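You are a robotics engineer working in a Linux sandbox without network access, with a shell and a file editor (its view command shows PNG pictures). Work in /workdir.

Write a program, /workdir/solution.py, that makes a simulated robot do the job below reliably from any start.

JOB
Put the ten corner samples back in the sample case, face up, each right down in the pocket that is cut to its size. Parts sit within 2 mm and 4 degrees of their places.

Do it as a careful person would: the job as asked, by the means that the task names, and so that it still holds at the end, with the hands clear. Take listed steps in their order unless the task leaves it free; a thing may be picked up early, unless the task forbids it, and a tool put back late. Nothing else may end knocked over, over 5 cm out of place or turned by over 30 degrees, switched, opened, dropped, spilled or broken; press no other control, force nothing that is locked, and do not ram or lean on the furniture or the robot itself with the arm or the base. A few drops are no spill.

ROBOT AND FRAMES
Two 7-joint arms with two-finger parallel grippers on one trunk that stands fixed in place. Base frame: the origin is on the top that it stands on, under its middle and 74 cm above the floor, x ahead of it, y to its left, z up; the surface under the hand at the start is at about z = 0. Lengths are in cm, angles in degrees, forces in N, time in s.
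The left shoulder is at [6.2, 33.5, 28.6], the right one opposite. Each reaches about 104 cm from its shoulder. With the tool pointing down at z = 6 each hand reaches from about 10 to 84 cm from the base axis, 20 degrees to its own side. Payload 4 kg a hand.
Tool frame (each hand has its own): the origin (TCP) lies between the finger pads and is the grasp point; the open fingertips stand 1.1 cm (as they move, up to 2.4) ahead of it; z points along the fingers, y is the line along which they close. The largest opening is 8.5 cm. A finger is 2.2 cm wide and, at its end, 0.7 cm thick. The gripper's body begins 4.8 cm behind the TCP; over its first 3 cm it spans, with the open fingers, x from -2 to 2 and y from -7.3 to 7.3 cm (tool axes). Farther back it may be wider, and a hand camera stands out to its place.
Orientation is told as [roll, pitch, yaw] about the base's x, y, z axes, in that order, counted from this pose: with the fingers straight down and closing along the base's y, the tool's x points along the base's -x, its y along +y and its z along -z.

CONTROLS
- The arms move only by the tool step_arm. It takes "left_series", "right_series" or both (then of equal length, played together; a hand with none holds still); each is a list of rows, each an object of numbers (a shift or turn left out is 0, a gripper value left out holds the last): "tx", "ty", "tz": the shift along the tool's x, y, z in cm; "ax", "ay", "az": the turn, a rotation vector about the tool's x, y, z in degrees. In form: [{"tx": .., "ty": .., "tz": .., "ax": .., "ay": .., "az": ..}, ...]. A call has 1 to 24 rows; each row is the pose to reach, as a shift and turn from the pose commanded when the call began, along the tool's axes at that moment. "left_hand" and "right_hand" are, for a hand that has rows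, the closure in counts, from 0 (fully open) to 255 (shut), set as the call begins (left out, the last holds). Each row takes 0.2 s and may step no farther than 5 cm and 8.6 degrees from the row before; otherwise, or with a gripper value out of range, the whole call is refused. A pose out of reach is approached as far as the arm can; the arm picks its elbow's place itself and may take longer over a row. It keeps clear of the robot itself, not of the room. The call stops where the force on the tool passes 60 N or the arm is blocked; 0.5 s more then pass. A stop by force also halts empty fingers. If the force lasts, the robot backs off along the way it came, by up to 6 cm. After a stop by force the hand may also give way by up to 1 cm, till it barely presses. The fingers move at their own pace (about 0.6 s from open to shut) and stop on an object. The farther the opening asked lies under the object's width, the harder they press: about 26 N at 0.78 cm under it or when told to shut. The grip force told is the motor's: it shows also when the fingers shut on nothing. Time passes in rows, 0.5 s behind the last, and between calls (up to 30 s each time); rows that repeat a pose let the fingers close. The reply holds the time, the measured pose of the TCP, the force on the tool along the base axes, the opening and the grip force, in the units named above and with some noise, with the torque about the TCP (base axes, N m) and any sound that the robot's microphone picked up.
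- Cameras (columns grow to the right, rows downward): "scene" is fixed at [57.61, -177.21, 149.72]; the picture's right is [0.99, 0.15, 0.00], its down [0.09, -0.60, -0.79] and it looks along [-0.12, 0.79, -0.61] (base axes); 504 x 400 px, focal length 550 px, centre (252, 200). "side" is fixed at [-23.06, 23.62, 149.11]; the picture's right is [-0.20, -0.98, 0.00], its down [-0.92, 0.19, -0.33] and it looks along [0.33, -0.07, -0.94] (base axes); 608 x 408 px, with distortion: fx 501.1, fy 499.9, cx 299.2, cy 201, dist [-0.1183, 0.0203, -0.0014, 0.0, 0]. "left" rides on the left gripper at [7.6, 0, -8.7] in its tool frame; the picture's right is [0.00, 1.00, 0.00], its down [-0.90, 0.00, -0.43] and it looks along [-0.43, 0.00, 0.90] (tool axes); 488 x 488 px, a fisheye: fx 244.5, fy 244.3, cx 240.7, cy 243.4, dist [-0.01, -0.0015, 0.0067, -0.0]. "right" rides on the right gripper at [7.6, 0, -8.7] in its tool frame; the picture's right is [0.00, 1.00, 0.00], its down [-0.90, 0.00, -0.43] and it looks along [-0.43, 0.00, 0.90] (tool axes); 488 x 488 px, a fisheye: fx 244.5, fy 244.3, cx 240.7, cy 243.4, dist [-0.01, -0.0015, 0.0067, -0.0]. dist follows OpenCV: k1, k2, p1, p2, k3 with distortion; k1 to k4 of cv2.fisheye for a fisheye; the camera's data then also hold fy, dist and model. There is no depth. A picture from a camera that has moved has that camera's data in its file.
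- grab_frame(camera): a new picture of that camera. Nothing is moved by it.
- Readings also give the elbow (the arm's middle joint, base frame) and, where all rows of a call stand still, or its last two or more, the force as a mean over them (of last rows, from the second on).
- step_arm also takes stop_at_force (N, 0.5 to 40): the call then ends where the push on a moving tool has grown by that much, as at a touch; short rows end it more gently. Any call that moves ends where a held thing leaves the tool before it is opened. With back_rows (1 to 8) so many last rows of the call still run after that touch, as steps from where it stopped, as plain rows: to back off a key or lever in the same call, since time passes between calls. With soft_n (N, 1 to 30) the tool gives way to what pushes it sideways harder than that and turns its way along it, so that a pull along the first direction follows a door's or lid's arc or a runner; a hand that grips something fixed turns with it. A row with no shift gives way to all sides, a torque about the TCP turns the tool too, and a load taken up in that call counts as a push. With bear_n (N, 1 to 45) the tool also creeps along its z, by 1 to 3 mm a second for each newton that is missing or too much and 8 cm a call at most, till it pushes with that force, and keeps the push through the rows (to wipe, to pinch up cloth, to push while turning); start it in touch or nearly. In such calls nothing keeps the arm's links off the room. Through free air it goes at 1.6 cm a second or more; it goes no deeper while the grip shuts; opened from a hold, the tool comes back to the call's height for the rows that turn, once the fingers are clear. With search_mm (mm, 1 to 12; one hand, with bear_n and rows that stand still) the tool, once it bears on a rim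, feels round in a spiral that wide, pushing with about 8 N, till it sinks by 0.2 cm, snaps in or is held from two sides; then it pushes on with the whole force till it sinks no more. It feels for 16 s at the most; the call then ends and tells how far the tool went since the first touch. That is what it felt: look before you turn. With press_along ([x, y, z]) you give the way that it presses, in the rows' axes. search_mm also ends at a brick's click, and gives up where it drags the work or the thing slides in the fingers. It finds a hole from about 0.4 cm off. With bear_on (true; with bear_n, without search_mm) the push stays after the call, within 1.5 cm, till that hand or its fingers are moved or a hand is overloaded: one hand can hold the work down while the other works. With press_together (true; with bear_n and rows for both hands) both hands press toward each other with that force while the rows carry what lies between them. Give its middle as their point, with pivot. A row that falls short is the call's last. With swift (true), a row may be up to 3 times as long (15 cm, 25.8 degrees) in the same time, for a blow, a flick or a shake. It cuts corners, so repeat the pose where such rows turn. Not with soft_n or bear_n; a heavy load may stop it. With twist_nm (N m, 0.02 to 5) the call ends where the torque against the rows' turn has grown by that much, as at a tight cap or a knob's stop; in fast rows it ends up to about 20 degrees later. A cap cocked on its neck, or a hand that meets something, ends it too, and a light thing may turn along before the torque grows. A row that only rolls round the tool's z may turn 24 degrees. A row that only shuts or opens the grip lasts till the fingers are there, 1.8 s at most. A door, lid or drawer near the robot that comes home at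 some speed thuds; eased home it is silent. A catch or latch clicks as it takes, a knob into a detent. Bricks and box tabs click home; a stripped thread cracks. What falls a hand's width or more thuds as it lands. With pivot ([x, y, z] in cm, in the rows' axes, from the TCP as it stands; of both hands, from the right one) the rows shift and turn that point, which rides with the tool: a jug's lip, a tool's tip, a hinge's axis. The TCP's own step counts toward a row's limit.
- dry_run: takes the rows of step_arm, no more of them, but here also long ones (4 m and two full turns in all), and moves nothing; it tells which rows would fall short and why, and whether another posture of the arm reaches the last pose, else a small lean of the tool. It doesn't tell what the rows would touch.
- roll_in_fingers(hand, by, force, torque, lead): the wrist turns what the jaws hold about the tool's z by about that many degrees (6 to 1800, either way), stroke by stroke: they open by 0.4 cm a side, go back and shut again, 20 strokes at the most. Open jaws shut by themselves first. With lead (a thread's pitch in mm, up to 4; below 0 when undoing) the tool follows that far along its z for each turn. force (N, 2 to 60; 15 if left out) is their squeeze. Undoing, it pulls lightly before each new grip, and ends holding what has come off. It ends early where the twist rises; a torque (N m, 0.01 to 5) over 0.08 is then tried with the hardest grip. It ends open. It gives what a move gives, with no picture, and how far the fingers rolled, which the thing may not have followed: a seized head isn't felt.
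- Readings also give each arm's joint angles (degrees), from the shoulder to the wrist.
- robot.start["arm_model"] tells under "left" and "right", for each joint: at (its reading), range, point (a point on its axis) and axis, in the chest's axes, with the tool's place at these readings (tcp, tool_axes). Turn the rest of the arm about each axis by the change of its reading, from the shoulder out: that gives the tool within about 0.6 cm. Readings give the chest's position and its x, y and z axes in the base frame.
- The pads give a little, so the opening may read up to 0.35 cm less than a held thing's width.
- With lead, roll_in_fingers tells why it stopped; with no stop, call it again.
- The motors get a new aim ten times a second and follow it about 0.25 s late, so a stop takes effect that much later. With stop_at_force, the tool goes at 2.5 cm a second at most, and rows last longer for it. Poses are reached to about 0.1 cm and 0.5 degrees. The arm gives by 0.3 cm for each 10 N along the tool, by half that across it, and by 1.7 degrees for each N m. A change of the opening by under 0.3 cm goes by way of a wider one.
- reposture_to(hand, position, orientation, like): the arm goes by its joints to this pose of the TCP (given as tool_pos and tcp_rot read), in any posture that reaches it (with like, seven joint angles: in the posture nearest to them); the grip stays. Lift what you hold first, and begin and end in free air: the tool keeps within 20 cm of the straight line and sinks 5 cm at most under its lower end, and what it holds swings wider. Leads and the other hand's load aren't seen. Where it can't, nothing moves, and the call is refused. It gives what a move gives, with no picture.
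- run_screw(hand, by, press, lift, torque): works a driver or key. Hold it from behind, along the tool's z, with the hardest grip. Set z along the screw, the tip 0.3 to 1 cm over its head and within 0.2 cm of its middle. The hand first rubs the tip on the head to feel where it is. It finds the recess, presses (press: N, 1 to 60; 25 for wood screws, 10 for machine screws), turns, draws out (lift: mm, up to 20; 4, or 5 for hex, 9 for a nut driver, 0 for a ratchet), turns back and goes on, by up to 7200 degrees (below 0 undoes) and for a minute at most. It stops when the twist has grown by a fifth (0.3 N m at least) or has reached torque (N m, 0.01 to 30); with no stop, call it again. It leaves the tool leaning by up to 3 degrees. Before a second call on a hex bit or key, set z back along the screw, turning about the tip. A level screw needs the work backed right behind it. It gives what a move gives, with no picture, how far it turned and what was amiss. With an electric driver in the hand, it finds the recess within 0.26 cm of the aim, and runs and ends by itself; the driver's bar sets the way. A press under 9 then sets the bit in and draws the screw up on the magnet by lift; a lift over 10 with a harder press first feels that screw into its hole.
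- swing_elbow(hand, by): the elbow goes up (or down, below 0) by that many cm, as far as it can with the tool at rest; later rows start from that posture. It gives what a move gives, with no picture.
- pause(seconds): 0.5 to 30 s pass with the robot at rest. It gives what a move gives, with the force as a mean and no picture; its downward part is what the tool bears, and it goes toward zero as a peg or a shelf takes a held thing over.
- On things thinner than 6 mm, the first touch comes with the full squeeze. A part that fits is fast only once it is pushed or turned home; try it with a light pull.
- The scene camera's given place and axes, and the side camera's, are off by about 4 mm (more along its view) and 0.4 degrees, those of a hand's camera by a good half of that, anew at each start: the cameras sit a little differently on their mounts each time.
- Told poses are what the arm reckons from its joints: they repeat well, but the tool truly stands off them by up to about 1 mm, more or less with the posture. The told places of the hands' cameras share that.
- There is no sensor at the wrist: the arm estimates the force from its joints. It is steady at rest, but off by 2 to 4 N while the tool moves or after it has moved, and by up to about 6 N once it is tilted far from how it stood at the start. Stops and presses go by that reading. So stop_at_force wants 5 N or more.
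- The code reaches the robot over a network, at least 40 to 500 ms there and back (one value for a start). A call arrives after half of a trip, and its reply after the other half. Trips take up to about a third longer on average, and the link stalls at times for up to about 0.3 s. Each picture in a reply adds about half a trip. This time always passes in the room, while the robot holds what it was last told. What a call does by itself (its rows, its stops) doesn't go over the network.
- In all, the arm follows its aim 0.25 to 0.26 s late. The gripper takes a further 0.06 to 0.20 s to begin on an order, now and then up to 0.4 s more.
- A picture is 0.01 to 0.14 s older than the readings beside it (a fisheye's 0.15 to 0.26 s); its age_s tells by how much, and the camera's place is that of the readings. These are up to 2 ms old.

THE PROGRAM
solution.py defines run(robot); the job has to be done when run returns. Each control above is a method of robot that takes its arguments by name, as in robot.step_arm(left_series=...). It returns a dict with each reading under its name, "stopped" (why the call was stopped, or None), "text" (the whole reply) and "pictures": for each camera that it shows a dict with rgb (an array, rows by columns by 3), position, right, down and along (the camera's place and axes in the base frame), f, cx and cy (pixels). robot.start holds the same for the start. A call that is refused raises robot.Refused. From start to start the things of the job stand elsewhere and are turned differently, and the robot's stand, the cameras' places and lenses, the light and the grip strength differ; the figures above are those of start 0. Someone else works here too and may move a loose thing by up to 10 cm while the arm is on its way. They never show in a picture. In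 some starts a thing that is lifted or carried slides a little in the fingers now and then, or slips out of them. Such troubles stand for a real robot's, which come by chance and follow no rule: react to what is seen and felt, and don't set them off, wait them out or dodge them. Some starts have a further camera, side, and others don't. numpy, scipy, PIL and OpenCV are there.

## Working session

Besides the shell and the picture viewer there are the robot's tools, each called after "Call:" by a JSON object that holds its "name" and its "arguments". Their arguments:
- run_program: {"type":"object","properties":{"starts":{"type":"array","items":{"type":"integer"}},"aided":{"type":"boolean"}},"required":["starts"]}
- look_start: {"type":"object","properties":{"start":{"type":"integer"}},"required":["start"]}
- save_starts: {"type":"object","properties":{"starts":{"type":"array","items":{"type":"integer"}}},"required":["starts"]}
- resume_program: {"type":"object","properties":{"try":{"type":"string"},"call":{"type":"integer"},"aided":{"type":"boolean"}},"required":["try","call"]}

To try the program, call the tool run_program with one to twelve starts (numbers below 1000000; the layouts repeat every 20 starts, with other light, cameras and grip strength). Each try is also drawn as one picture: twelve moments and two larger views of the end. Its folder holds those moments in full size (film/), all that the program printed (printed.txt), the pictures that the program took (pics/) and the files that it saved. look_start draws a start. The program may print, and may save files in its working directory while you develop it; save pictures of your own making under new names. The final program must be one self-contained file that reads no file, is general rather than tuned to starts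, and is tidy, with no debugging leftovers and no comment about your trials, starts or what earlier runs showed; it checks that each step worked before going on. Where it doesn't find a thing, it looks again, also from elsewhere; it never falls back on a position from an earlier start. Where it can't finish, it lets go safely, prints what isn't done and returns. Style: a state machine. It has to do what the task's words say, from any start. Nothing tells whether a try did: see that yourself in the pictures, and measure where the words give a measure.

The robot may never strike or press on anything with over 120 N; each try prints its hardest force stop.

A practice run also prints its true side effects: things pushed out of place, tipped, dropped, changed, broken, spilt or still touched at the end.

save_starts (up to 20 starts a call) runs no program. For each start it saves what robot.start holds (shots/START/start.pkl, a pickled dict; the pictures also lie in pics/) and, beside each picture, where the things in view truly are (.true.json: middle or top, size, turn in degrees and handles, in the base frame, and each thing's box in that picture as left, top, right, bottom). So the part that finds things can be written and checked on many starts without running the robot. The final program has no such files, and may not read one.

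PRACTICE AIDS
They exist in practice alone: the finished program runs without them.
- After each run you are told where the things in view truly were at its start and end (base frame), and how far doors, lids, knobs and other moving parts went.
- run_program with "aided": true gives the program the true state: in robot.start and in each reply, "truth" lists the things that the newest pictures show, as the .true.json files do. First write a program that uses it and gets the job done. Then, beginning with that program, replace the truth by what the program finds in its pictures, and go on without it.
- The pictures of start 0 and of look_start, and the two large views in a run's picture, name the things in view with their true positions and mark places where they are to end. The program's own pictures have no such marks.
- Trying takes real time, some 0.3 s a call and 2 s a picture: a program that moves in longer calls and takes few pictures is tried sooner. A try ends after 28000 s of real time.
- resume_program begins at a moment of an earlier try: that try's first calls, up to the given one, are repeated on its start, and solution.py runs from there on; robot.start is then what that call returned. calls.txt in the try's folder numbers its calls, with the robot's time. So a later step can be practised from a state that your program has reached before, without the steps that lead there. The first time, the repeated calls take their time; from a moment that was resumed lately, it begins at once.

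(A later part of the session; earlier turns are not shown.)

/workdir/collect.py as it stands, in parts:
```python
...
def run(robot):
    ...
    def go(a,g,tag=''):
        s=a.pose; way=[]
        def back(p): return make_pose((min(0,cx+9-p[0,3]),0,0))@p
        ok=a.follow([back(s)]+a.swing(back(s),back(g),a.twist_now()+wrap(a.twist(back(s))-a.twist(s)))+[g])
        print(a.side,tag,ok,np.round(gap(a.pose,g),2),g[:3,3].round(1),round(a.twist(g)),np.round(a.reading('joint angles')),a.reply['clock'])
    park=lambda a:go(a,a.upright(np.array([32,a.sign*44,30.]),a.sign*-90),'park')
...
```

Call:
{"name": "run_program", "arguments": {"starts": [1,16], "aided": true}}

```text
start 1: the program ran to its end; ended at 103 s after 69 calls; force stops 0; side effects: none; picture: runs/005_start1/film.png
truly, at the start (base frame, cm): gilt corner sample middle [30.0, -31.4, 2.0], turned 178.0 degrees; walnut corner sample middle [42.5, 15.5, 1.9], turned -135.0 degrees; black corner sample middle [42.3, 28.6, 2.0], turned -77.0 degrees; oak corner sample middle [38.5, -45.0, 1.8], turned -45.0 degrees; silver corner sample middle [25.3, 32.6, 1.8], turned -65.0 degrees; red corner sample middle [29.3, 15.7, 1.9], turned -135.0 degrees; white corner sample middle [49.6, -32.9, 1.8], turned -98.0 degrees; blue corner sample middle [53.1, -43.4, 1.8], turned 30.0 degrees; green corner sample middle [60.3, 21.8, 1.1], turned 165.0 degrees; cherry corner sample middle [20.9, -45.0, 2.0], turned 2.0 degrees; sample case middle [37.5, -8.0, 1.8], turned -90.0 degrees; cream work board middle [37.5, -8.0, 0.5], turned -90.0 degrees; sample case leaflet middle [64.5, -8.0, 13.3], turned -90.0 degrees
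truly, at the end (base frame, cm): gilt corner sample middle [30.0, -31.4, 2.0], turned 178.0 degrees; walnut corner sample middle [42.5, 15.5, 1.9], turned -135.0 degrees; black corner sample middle [42.3, 28.6, 2.0], turned -77.0 degrees; oak corner sample middle [38.5, -45.0, 1.8], turned -45.0 degrees; silver corner sample middle [25.3, 32.6, 1.8], turned -65.0 degrees; red corner sample middle [29.3, 15.7, 1.9], turned -135.0 degrees; white corner sample middle [49.6, -32.9, 1.8], turned -98.0 degrees; blue corner sample middle [53.1, -43.4, 1.8], turned 30.0 degrees; green corner sample middle [60.3, 21.8, 1.1], turned 165.0 degrees; cherry corner sample middle [15.9, -50.6, 1.1], turned 0.0 degrees; sketchbook middle [27.0, 83.0, 14.7], turned -2.0 degrees
4
right cherry True [0.06 0.27] [ 16.9 -55.   10. ] 103 [-26.  18.  47. 140. -28.  30. 136.] 33.3
right oak True [0.08 0.2 ] [ 33.3 -51.2  10. ] 113 [ -7.  25.  35. 126. -24.  36. 139.] 35.9
right oak True [0.08 0.39] [ 42.1 -47.7  10. ] 102 [  2.  30.  34. 115. -25.  41. 127.] 37.8
right blue True [0.04 0.4 ] [ 48.8 -50.2  10. ] 109 [ -2.  37.  31. 101. -25.  49. 132.] 39.6
right blue True [0.06 0.05] [ 57.  -45.6  10. ] 101 [  4.  44.  30.  88. -25.  56. 121.] 41.7
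right white True [0.09 0.14] [ 46.9 -40.5  10. ] 111 [  9.  32.  28. 110. -22.  43. 131.] 43.9
right white True [0.13 0.03] [ 53.9 -34.2  10. ] 102 [ 16.  38.  28.  98. -22.  50. 121.] 45.8
right gilt True [0.16 0.19] [ 27.8 -39.2  10. ] 120 [ 10.  14.  31. 143. -16.  26. 139.] 48.3
right gilt True [0.03 0.21] [ 34.4 -32.4  10. ] 103 [ 23.  19.  27. 134. -18.  30. 122.] 50.3
right park True [0.11 0.21] [ 32. -44.  30.] 90 [ 20.  -4.  41. 112.   3.  72.  87.] 52.8
left cal True [0.22 0.22] [37.5 -5.  13. ] -40 [ 28.  41. -36.  91.  27.  57.  17.] 56.8
left cal True [0.05 0.2 ] [33.5 -8.  10. ] 56 [ 49.  39. -12.  93.   9.  49. -64.] 60.6
left cal True [0.08 0.22] [ 37.5 -11.   13. ] 144 [  62.   41.   14.   82.  -10.   59. -136.] 64.5
left survey True [0.07 0.6 ] [23.5 16.  21. ] -100 [  4.  -0. -39. 127.  -0.  54. 101.] 72.8
left survey True [0.07 0.43] [46.5 28.  21. ] -100 [ -8.  21. -20. 101.   8.  59.  92.] 75.6
left survey True [0.12 0.29] [25.5 36.  21. ] -100 [-22.  -8. -12. 134.  -2.  54. 103.] 78.1
left silver True [0.04 0.37] [30.6 38.7 10. ] -114 [-22.  16. -10. 138.   6.  27. 108.] 80.3
left silver True [0.09 0.41] [27.7 36.2 10. ] -110 [-18.  13. -11. 143.   6.  24. 103.] 81.8
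left black True [0.18 0.37] [48.2 34.1 10. ] -108 [-10.  32. -12. 108.   9.  41. 100.] 84.1
left black True [0.07 0.46] [39.1 31.7 10. ] -105 [ -8.  24. -13. 124.  10.  33.  95.] 85.9
left green True [0.15 0.29] [66.6 26.8 10. ] -106 [ -1.  52. -14.  65.  12.  64.  99.] 88.8
left green True [0.1  0.25] [57.3 25.1 10. ] -103 [  0.  42. -14.  87.  12.  52.  93.] 91.8
left walnut True [0.13 0.23] [49.8 18.9 10. ] -108 [  6.  36. -18. 100.  15.  46.  95.] 93.9
left walnut True [0.03 0.21] [40.4 19.5 10. ] -104 [  7.  28. -19. 117.  15.  37.  90.] 95.6
left red True [0.06 0.37] [37.1 17.6 10. ] -110 [  9.  26. -22. 122.  17.  35.  93.] 97.4
left red True [0.03 0.41] [28. 20. 10.] -106 [ 10.  18. -25. 137.  15.  28.  90.] 99.3
left park True [0.13 0.11] [32. 44. 30.] -90 [-26.  -2.  -3. 110.  -0.  72.  90.] 102.6

start 16: the program ran to its end; ended at 128 s after 69 calls; force stops 0; side effects: none; picture: runs/005_start16/film.png
truly, at the start (base frame, cm): gilt corner sample middle [29.3, -41.5, 2.0], turned 45.0 degrees; walnut corner sample middle [42.5, 5.5, 1.9], turned -135.0 degrees; black corner sample middle [41.3, 19.0, 2.0], turned -69.0 degrees; oak corner sample middle [30.8, -54.0, 1.8], turned -176.0 degrees; silver corner sample middle [20.1, 22.8, 1.4], turned -127.0 degrees; red corner sample middle [29.3, 5.7, 1.9], turned -135.0 degrees; white corner sample middle [42.5, -41.7, 1.8], turned 45.0 degrees; blue corner sample middle [49.5, -55.0, 1.8], turned -45.0 degrees; green corner sample middle [53.9, 23.0, 2.0], turned -99.0 degrees; cherry corner sample middle [7.2, -45.7, 1.1], turned 146.0 degrees; sample case leaflet middle [64.5, -18.0, 13.3], turned -90.0 degrees; sample case middle [37.5, -18.0, 1.8], turned -90.0 degrees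; cream work board middle [37.5, -18.0, 0.5], turned -90.0 degrees
truly, at the end (base frame, cm): gilt corner sample middle [29.3, -41.5, 2.0], turned 45.0 degrees; walnut corner sample middle [42.5, 5.5, 1.9], turned -135.0 degrees; black corner sample middle [41.3, 19.0, 2.0], turned -69.0 degrees; oak corner sample middle [30.8, -54.0, 1.8], turned -176.0 degrees; silver corner sample middle [20.1, 22.8, 1.4], turned -127.0 degrees; red corner sample middle [29.3, 5.7, 1.9], turned -135.0 degrees; white corner sample middle [42.5, -41.7, 1.8], turned 45.0 degrees; blue corner sample middle [49.5, -55.0, 1.8], turned -45.0 degrees; green corner sample middle [53.9, 23.0, 2.0], turned -99.0 degrees; cherry corner sample middle [7.2, -45.7, 1.1], turned 146.0 degrees; sketchbook middle [27.0, 73.0, 14.7], turned -2.0 degrees; sample case middle [37.5, -18.0, 1.8], turned -90.0 degrees; cream work board middle [37.5, -18.0, 0.5], turned -90.0 degrees; screw press platen middle [57.0, 76.0, 23.4], slid to 0.0 (shut 0.0, open 6.0); screw press bar middle [57.0, 76.0, 44.1], turned to 0.0 degrees (shut 0.0, open 200.0)
truly, parts that move: screw press platen slides from 0 (shut) to 60 (open) mm: 0 at the start, 0 to 0 on the way, 0 at the end; screw press bar turns from 0 (shut) to 200 (open) degrees: 0 at the start, 0 to 0 on the way, 0 at the end
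rue [0.07 0.06] [  6.4 -54.9  10. ] 104 [-52.  15.  45. 144. -24.  27. 133.] 38.9
right oak True [0.07 0.21] [ 23.8 -58.   10. ] 114 [-32.  22.  29. 130. -19.  32. 135.] 42.2
right oak True [0.08 0.41] [ 33.2 -57.7  10. ] 102 [-21.  28.  29. 119. -21.  39. 124.] 44.9
right blue True [0.09 0.22] [ 43.6 -60.5  10. ] 109 [-20.  36.  24. 100. -19.  48. 127.] 47.5
right blue True [0.09 0.1 ] [ 52.8 -58.1  10. ] 101 [-15.  43.  23.  86. -19.  55. 116.] 49.9
right white True [0.09 0.54] [ 38.1 -48.5  10. ] 112 [-11.  25.  20. 121. -15.  36. 129.] 53.0
right white True [0.11 0.14] [ 46.4 -43.9  10. ] 102 [ -0.  31.  21. 110. -16.  42. 117.] 55.6
right gilt True [0.09 0.21] [ 24.1 -47.7  10. ] 119 [-18.  14.  25. 142. -13.  26. 134.] 58.8
right gilt True [0.04 0.45] [ 32.9 -44.2  10. ] 103 [ -4.  20.  24. 132. -16.  30. 121.] 61.5
right park True [0.04 0.16] [ 32. -44.  30.] 90 [  6.  -3.  28. 111.   2.  72.  88.] 64.8
left cal True [0.15 0.25] [ 37.5 -15.   13. ] -33 [ 44.  47. -25.  72.  20.  64.  20.] 69.5
left cal True [0.06 0.24] [ 33.5 -18.   10. ] 62 [ 61.  48.  -2.  73.   1.  59. -62.] 74.2
left cal True [0.07 0.24] [ 37.5 -21.   13. ] 150 [  68.   52.   20.   59.  -17.   71. -140.] 78.8
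left survey True [0.1  0.45] [23.5  6.  21. ] -100 [ 17.  14. -47. 115.  13.  56.  86.] 88.3
left survey True [0.01 0.1 ] [46.5 18.  21. ] -100 [ -1.  25. -30.  97.  14.  62.  87.] 91.7
left survey True [0.11 0.34] [25.5 26.  21. ] -100 [-15.  -7. -31. 131.  -4.  54. 107.] 95.2
left silver True [0.03 0.36] [27.9 24.8 10. ] -115 [ -5.  16. -30. 140.  18.  26.  96.] 97.8
left silver True [0.03 0.45] [25.9 23.7 10. ] -111 [ -0.  15. -30. 143.  18.  25.  90.] 100.0
left black True [0.17 0.6 ] [48.4 22.9 10. ] -108 [ -2.  35. -23. 104.  19.  45.  91.] 103.2
left black True [0.04 0.1 ] [38.9 22.8 10. ] -104 [ -2.  26. -25. 122.  19.  35.  86.] 105.6
left green True [0.04 0.22] [60.2 28.  10. ] -107 [ -6.  45. -20.  82.  16.  56.  94.] 108.8
left green True [0.03 0.1 ] [50.9 26.3 10. ] -103 [ -5.  36. -21. 101.  17.  46.  88.] 112.0
left walnut True [0.09 0.3 ] [50.3  7.4 10. ] -107 [ 15.  43. -26.  89.  22.  53.  90.] 115.4
left walnut True [0.1  0.42] [41.2  9.8 10. ] -104 [ 15.  34. -27. 108.  22.  43.  84.] 117.9
left red True [0.05 0.25] [37.4  5.8 10. ] -109 [ 20.  34. -30. 109.  24.  44.  86.] 120.4
left red True [0.01 0.31] [29.  10.2 10. ] -105 [ 20.  26. -32. 125.  24.  35.  81.] 123.0
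left park True [0.2 0.2] [32. 44. 30.] -90 [-29.  -2.  -5. 110.  -0.  72.  91.] 127.5
```

```bash
cd /workdir && sed -i "s/a.reply\['clock'\])$/a.reply['clock'],file=open('log.txt','a'))/" collect.py && cat src/a_base.py src/d_arm.py collect.py > solution.py; grep -c True runs/005*/printed.txt; grep False runs/005*/printed.txt; head -9 runs/005_start16/printed.txt
```

```text
runs/005_start1/printed.txt:35
runs/005_start16/printed.txt:35
left park True [0.03 0.22] [32. 44. 30.] -90 [-23.  -2.  -0. 110.   0.  72.  90.] 4.5
right cal True [0.07 0.14] [ 37.5 -21.   13. ] 69 [-14.  27. -46. 120.  28.  44.  40.] 8.7
right cal True [0.06 0.2 ] [ 33.5 -18.   10. ] -29 [ 13.  22. -19. 127.  14.  32. -43.] 13.4
right cal True [0.03 0.14] [ 37.5 -15.   13. ] -120 [  34.   22.    6.  117.   -3.   41. -116.] 17.9
right survey True [0.11 0.51] [ 23.5 -42.   21. ] 100 [ -6.  -9.  18. 134.   4.  55.  94.] 25.3
right survey True [0.23 0.17] [ 46.5 -54.   21. ] 100 [-14.  26.  20.  94. -10.  62. 109.] 28.8
right survey True [0.14 0.2 ] [ 25.5 -62.   21. ] 100 [-31.  13.  31. 112.  -8.  57. 109.] 32.1
right cherry True [0.06 0.36] [ -5.5 -51.7  10. ] 137 [-85.  15.  44. 144. -23.  27. 166.] 36.1
right cherry True [0.07 0.06] [  6.4 -54.9  10. ] 104 [-52.  15.  45. 144. -24.  27. 133.] 38.9
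```

Call:
{"name": "run_program", "arguments": {"starts": [20,24,28,33,39,45,6,53], "aided": true}}

```text
start 20: the program ran to its end; ended at 104 s after 69 calls; force stops 0; side effects: none; picture: runs/006_start20/film.png
truly, at the start (base frame, cm): gilt corner sample middle [29.3, -21.5, 2.0], turned 45.0 degrees; walnut corner sample middle [43.5, 28.7, 1.9], turned -71.0 degrees; black corner sample middle [35.2, 44.1, 2.0], turned 82.0 degrees; oak corner sample middle [38.5, -35.0, 1.8], turned -45.0 degrees; silver corner sample middle [21.0, 53.1, 0.9], turned 19.0 degrees; red corner sample middle [29.3, 25.7, 1.9], turned -135.0 degrees; white corner sample middle [44.8, -21.6, 1.8], turned 73.0 degrees; blue corner sample middle [50.4, -36.6, 1.8], turned -79.0 degrees; green corner sample middle [48.8, 46.0, 2.0], turned 3.0 degrees; cherry corner sample middle [7.2, -18.8, 1.1], turned 170.0 degrees; sample case middle [37.5, 2.0, 1.8], turned -90.0 degrees; cream work board middle [37.5, 2.0, 0.5], turned -90.0 degrees; sample case leaflet middle [65.1, 2.7, 13.3], turned -91.0 degrees
truly, at the end (base frame, cm): gilt corner sample middle [29.3, -21.5, 2.0], turned 45.0 degrees; walnut corner sample middle [43.5, 28.7, 1.9], turned -71.0 degrees; black corner sample middle [35.2, 44.1, 2.0], turned 82.0 degrees; oak corner sample middle [38.5, -35.0, 1.8], turned -45.0 degrees; silver corner sample middle [21.0, 53.1, 0.9], turned 19.0 degrees; red corner sample middle [29.8, 32.0, 1.9], turned -137.0 degrees; white corner sample middle [44.8, -21.6, 1.8], turned 73.0 degrees; blue corner sample middle [50.4, -36.6, 1.8], turned -79.0 degrees; green corner sample middle [48.8, 46.0, 2.0], turned 3.0 degrees; cherry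 corner sample middle [7.2, -18.8, 1.1], turned 170.0 degrees
truly, parts that move: screw press platen slides from 0 (shut) to 60 (open) mm: 0 at the start, 0 to 0 on the way, 0 at the end

start 24: the program ran to its end; ended at 101 s after 69 calls; force stops 0; side effects: none; picture: runs/006_start24/film.png
truly, at the start (base frame, cm): gilt corner sample middle [29.3, -31.5, 2.0], turned 45.0 degrees; walnut corner sample middle [42.5, 15.5, 1.9], turned -135.0 degrees; black corner sample middle [41.5, 29.7, 2.0], turned -101.0 degrees; oak corner sample middle [38.5, -45.0, 1.8], turned -45.0 degrees; silver corner sample middle [23.9, 38.7, 1.3], turned 32.0 degrees; red corner sample middle [29.3, 15.7, 1.9], turned -135.0 degrees; white corner sample middle [42.6, -33.0, 1.8], turned 4.0 degrees; blue corner sample middle [51.5, -50.6, 1.8], turned -63.0 degrees; green corner sample middle [53.8, 28.2, 2.0], turned -72.0 degrees; cherry corner sample middle [19.7, -51.7, 1.8], turned -96.0 degrees; sample case leaflet middle [64.5, -8.0, 13.3], turned -90.0 degrees; sample case middle [37.5, -8.0, 1.8], turned -90.0 degrees; cream work board middle [37.5, -8.0, 0.5], turned -90.0 degrees
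truly, at the end (base frame, cm): gilt corner sample middle [29.3, -31.5, 2.0], turned 45.0 degrees; walnut corner sample middle [42.5, 15.5, 1.9], turned -135.0 degrees; black corner sample middle [41.5, 29.7, 2.0], turned -101.0 degrees; oak corner sample middle [38.5, -45.0, 1.8], turned -45.0 degrees; silver corner sample middle [23.9, 38.7, 1.3], turned 32.0 degrees; red corner sample middle [29.3, 15.7, 1.9], turned -135.0 degrees; white corner sample middle [42.6, -33.0, 1.8], turned 4.0 degrees; blue corner sample middle [51.5, -50.6, 1.8], turned -63.0 degrees; green corner sample middle [53.8, 28.2, 2.0], turned -72.0 degrees; cherry corner sample middle [19.7, -51.7, 1.8], turned -96.0 degrees; sketchbook middle [27.0, 83.0, 14.7], turned -2.0 degrees

start 28: the program ran to its end; ended at 98 s after 69 calls; force stops 0; side effects: none; picture: runs/006_start28/film.png
truly, at the start (base frame, cm): gilt corner sample middle [29.3, -26.5, 2.0], turned 45.0 degrees; walnut corner sample middle [42.5, 20.5, 1.9], turned -135.0 degrees; black corner sample middle [38.5, 34.0, 2.0], turned -45.0 degrees; oak corner sample middle [38.5, -40.0, 1.8], turned -45.0 degrees; silver corner sample middle [23.3, 39.8, 1.9], turned -48.0 degrees; red corner sample middle [23.4, 25.8, 1.9], turned -116.0 degrees; white corner sample middle [42.5, -26.7, 1.8], turned 45.0 degrees; blue corner sample middle [49.5, -40.0, 1.8], turned -45.0 degrees; green corner sample middle [54.0, 37.7, 2.0], turned -81.0 degrees; cherry corner sample middle [23.4, -42.9, 2.0], turned 65.0 degrees; sample case middle [37.5, -3.0, 1.8], turned -90.0 degrees; cream work board middle [37.5, -3.0, 0.5], turned -90.0 degrees; sample case leaflet middle [64.5, -3.0, 13.3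], turned -90.0 degrees
truly, at the end (base frame, cm): gilt corner sample middle [29.3, -26.5, 2.0], turned 45.0 degrees; walnut corner sample middle [42.5, 20.5, 1.9], turned -135.0 degrees; black corner sample middle [38.5, 34.0, 2.0], turned -45.0 degrees; oak corner sample middle [38.5, -40.0, 1.8], turned -45.0 degrees; silver corner sample middle [23.3, 39.8, 1.9], turned -48.0 degrees; red corner sample middle [23.4, 25.8, 1.9], turned -116.0 degrees; white corner sample middle [42.5, -26.7, 1.8], turned 45.0 degrees; blue corner sample middle [49.5, -40.0, 1.8], turned -45.0 degrees; green corner sample middle [54.0, 37.7, 2.0], turned -81.0 degrees; cherry corner sample middle [23.4, -42.9, 2.0], turned 65.0 degrees

start 33: the program ran to its end; ended at 108 s after 69 calls; force stops 0; side effects: none; picture: runs/006_start33/film.png
truly, at the start (base frame, cm): gilt corner sample middle [29.3, -31.5, 2.0], turned 45.0 degrees; walnut corner sample middle [42.5, 15.5, 1.9], turned -135.0 degrees; black corner sample middle [35.8, 33.9, 2.0], turned -34.0 degrees; oak corner sample middle [38.5, -45.0, 1.8], turned -45.0 degrees; silver corner sample middle [10.6, 15.8, 0.9], turned 49.0 degrees; red corner sample middle [28.2, 17.5, 1.9], turned 5.0 degrees; white corner sample middle [42.5, -31.7, 1.8], turned 45.0 degrees; blue corner sample middle [51.7, -48.4, 1.8], turned 39.0 degrees; green corner sample middle [49.5, 29.0, 2.0], turned -45.0 degrees; cherry corner sample middle [23.6, -49.2, 2.0], turned -152.0 degrees; sample case middle [37.5, -8.0, 1.8], turned -90.0 degrees; sample case leaflet middle [64.5, -8.0, 13.3], turned -90.0 degrees; cream work board middle [37.5, -8.0, 0.5], turned -90.0 degrees
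truly, at the end (base frame, cm): gilt corner sample middle [29.3, -31.5, 2.0], turned 45.0 degrees; walnut corner sample middle [42.5, 15.5, 1.9], turned -135.0 degrees; black corner sample middle [35.8, 33.9, 2.0], turned -34.0 degrees; oak corner sample middle [38.5, -45.0, 1.8], turned -45.0 degrees; silver corner sample middle [10.6, 15.8, 0.9], turned 49.0 degrees; red corner sample middle [28.2, 17.5, 1.9], turned 5.0 degrees; white corner sample middle [42.5, -31.7, 1.8], turned 45.0 degrees; blue corner sample middle [51.7, -48.4, 1.8], turned 39.0 degrees; green corner sample middle [49.5, 29.0, 2.0], turned -45.0 degrees; cherry corner sample middle [23.6, -49.2, 2.0], turned -152.0 degrees; sketchbook middle [27.0, 83.0, 14.7], turned -2.0 degrees

start 39: the program ran to its end; ended at 105 s after 68 calls; force stops 0; side effects: none; picture: runs/006_start39/film.png
truly, at the start (base frame, cm): gilt corner sample middle [24.3, -41.5, 2.0], turned 45.0 degrees; walnut corner sample middle [37.5, 5.5, 1.9], turned -135.0 degrees; black corner sample middle [34.5, 25.9, 2.0], turned -93.0 degrees; oak corner sample middle [35.7, -56.0, 1.8], turned -120.0 degrees; silver corner sample middle [15.8, 20.1, 1.8], turned 102.0 degrees; red corner sample middle [24.3, 5.7, 1.9], turned -135.0 degrees; white corner sample middle [39.9, -42.1, 1.8], turned 137.0 degrees; blue corner sample middle [47.9, -54.2, 1.8], turned -25.0 degrees; green corner sample middle [49.3, 20.6, 1.9], turned 137.0 degrees; cherry corner sample middle [20.9, -63.0, 2.1], turned 110.0 degrees; sample case leaflet middle [60.2, -18.1, 13.3], turned -90.0 degrees; sample case middle [32.5, -18.0, 1.8], turned -90.0 degrees; cream work board middle [32.5, -18.0,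 0.5], turned -90.0 degrees
truly, at the end (base frame, cm): gilt corner sample middle [24.3, -41.5, 2.0], turned 45.0 degrees; walnut corner sample middle [37.5, 5.5, 1.9], turned -135.0 degrees; black corner sample middle [34.5, 25.9, 2.0], turned -93.0 degrees; oak corner sample middle [35.7, -56.0, 1.8], turned -120.0 degrees; silver corner sample middle [15.8, 20.1, 1.8], turned 102.0 degrees; red corner sample middle [24.3, 5.7, 1.9], turned -135.0 degrees; white corner sample middle [39.9, -42.1, 1.8], turned 137.0 degrees; blue corner sample middle [47.9, -54.2, 1.8], turned -25.0 degrees; green corner sample middle [49.3, 20.6, 1.9], turned 137.0 degrees; cherry corner sample middle [20.9, -63.0, 2.1], turned 110.0 degrees; sketchbook middle [22.0, 73.0, 14.7], turned -2.0 degrees; screw press platen middle [52.0, 76.0, 23.4], slid to 0.0 (shut 0.0, open 6.0); sample case middle [32.5, -18.0, 1.8], turned -90.0 degrees; cream work board middle [32.5, -18.0, 0.5], turned -90.0 degrees; sample case leaflet middle [60.2, -18.1, 13.3], turned -90.0 degrees
truly, parts that move: screw press platen slides from 0 (shut) to 60 (open) mm: 0 at the start, 0 to 0 on the way, 0 at the end

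start 45: the program ran to its end; ended at 130 s after 69 calls; force stops 0; side effects: none; picture: runs/006_start45/film.png
truly, at the start (base frame, cm): gilt corner sample middle [29.3, -31.5, 2.0], turned 45.0 degrees; walnut corner sample middle [52.5, 20.8, 1.6], turned 179.0 degrees; black corner sample middle [38.5, 29.0, 2.0], turned -45.0 degrees; oak corner sample middle [38.5, -45.0, 1.8], turned -45.0 degrees; silver corner sample middle [22.4, 28.9, 1.8], turned 165.0 degrees; red corner sample middle [32.2, 16.4, 1.9], turned -81.0 degrees; white corner sample middle [42.5, -31.7, 1.8], turned 45.0 degrees; blue corner sample middle [53.8, -37.5, 1.8], turned -7.0 degrees; green corner sample middle [55.1, 36.8, 2.0], turned 73.0 degrees; cherry corner sample middle [25.9, -53.1, 1.6], turned 18.0 degrees; sample case leaflet middle [64.5, -8.0, 13.3], turned -90.0 degrees; sample case middle [37.5, -8.0, 1.8], turned -90.0 degrees; cream work board middle [37.5, -8.0, 0.5], turned -90.0 degrees
truly, at the end (base frame, cm): gilt corner sample middle [29.3, -31.5, 2.0], turned 45.0 degrees; walnut corner sample middle [52.5, 20.8, 1.6], turned 179.0 degrees; black corner sample middle [38.5, 29.0, 2.0], turned -45.0 degrees; oak corner sample middle [38.5, -45.0, 1.8], turned -45.0 degrees; silver corner sample middle [22.4, 28.9, 1.8], turned 165.0 degrees; red corner sample middle [32.2, 16.4, 1.9], turned -81.0 degrees; white corner sample middle [42.5, -31.7, 1.8], turned 45.0 degrees; blue corner sample middle [53.8, -37.5, 1.8], turned -7.0 degrees; green corner sample middle [55.1, 36.8, 2.0], turned 73.0 degrees; cherry corner sample middle [25.9, -53.1, 1.6], turned 18.0 degrees; sketchbook middle [27.0, 83.0, 14.7], turned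 -2.0 degrees
truly, parts that move: screw press platen slides from 0 (shut) to 60 (open) mm: 0 at the start, 0 to 0 on the way, 0 at the end

start 6: the program ran to its end; ended at 137 s after 69 calls; force stops 0; side effects: none; picture: runs/006_start6/film.png
truly, at the start (base frame, cm): gilt corner sample middle [29.3, -26.5, 2.0], turned 45.0 degrees; walnut corner sample middle [42.5, 20.5, 1.9], turned -135.0 degrees; black corner sample middle [38.5, 34.0, 2.0], turned -45.0 degrees; oak corner sample middle [38.5, -40.0, 1.8], turned -45.0 degrees; silver corner sample middle [24.9, 38.6, 1.4], turned -81.0 degrees; red corner sample middle [29.3, 20.7, 1.9], turned -135.0 degrees; white corner sample middle [43.6, -26.0, 1.8], turned 78.0 degrees; blue corner sample middle [53.7, -46.6, 1.8], turned 14.0 degrees; green corner sample middle [50.9, 33.8, 2.0], turned -148.0 degrees; cherry corner sample middle [22.8, -42.2, 2.0], turned -70.0 degrees; sample case leaflet middle [64.5, -3.0, 13.3], turned -90.0 degrees; sample case middle [37.5, -3.0, 1.8], turned -90.0 degrees; cream work board middle [37.5, -3.0, 0.5], turned -90.0 degrees
truly, at the end (base frame, cm): gilt corner sample middle [29.3, -26.5, 2.0], turned 45.0 degrees; walnut corner sample middle [42.5, 20.5, 1.9], turned -135.0 degrees; black corner sample middle [38.5, 34.0, 2.0], turned -45.0 degrees; oak corner sample middle [38.5, -40.0, 1.8], turned -45.0 degrees; silver corner sample middle [24.9, 38.6, 1.4], turned -81.0 degrees; red corner sample middle [29.3, 20.7, 1.9], turned -135.0 degrees; white corner sample middle [43.6, -26.0, 1.8], turned 78.0 degrees; blue corner sample middle [53.7, -46.6, 1.8], turned 14.0 degrees; green corner sample middle [50.9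, 33.8, 2.0], turned -148.0 degrees; cherry corner sample middle [22.8, -42.2, 2.0], turned -70.0 degrees

start 53: the program ran to its end; ended at 137 s after 69 calls; force stops 0; side effects: none; picture: runs/006_start53/film.png
truly, at the start (base frame, cm): gilt corner sample middle [29.3, -31.5, 2.0], turned 45.0 degrees; walnut corner sample middle [42.5, 15.5, 1.9], turned -135.0 degrees; black corner sample middle [35.8, 33.9, 2.0], turned -34.0 degrees; oak corner sample middle [38.5, -45.0, 1.8], turned -45.0 degrees; silver corner sample middle [10.6, 15.8, 0.9], turned 49.0 degrees; red corner sample middle [28.2, 17.5, 1.9], turned 5.0 degrees; white corner sample middle [42.5, -31.7, 1.8], turned 45.0 degrees; blue corner sample middle [51.7, -48.4, 1.8], turned 39.0 degrees; green corner sample middle [49.5, 29.0, 2.0], turned -45.0 degrees; cherry corner sample middle [23.6, -49.2, 2.0], turned -152.0 degrees; sample case leaflet middle [64.5, -8.0, 13.3], turned -90.0 degrees; sample case middle [37.5, -8.0, 1.8], turned -90.0 degrees; cream work board middle [37.5, -8.0, 0.5], turned -90.0 degrees
truly, at the end (base frame, cm): gilt corner sample middle [29.3, -31.5, 2.0], turned 45.0 degrees; walnut corner sample middle [42.5, 15.5, 1.9], turned -135.0 degrees; black corner sample middle [35.8, 33.9, 2.0], turned -34.0 degrees; oak corner sample middle [38.5, -45.0, 1.8], turned -45.0 degrees; silver corner sample middle [10.6, 15.8, 0.9], turned 49.0 degrees; red corner sample middle [32.2, 21.8, 1.9], turned 3.0 degrees; white corner sample middle [42.5, -31.7, 1.8], turned 45.0 degrees; blue corner sample middle [51.7, -48.4, 1.8], turned 39.0 degrees; green corner sample middle [49.5, 29.0, 2.0], turned -45.0 degrees; cherry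 corner sample middle [23.6, -49.2, 2.0], turned -152.0 degrees; sketchbook middle [27.0, 83.0, 14.7], turned -2.0 degrees
```

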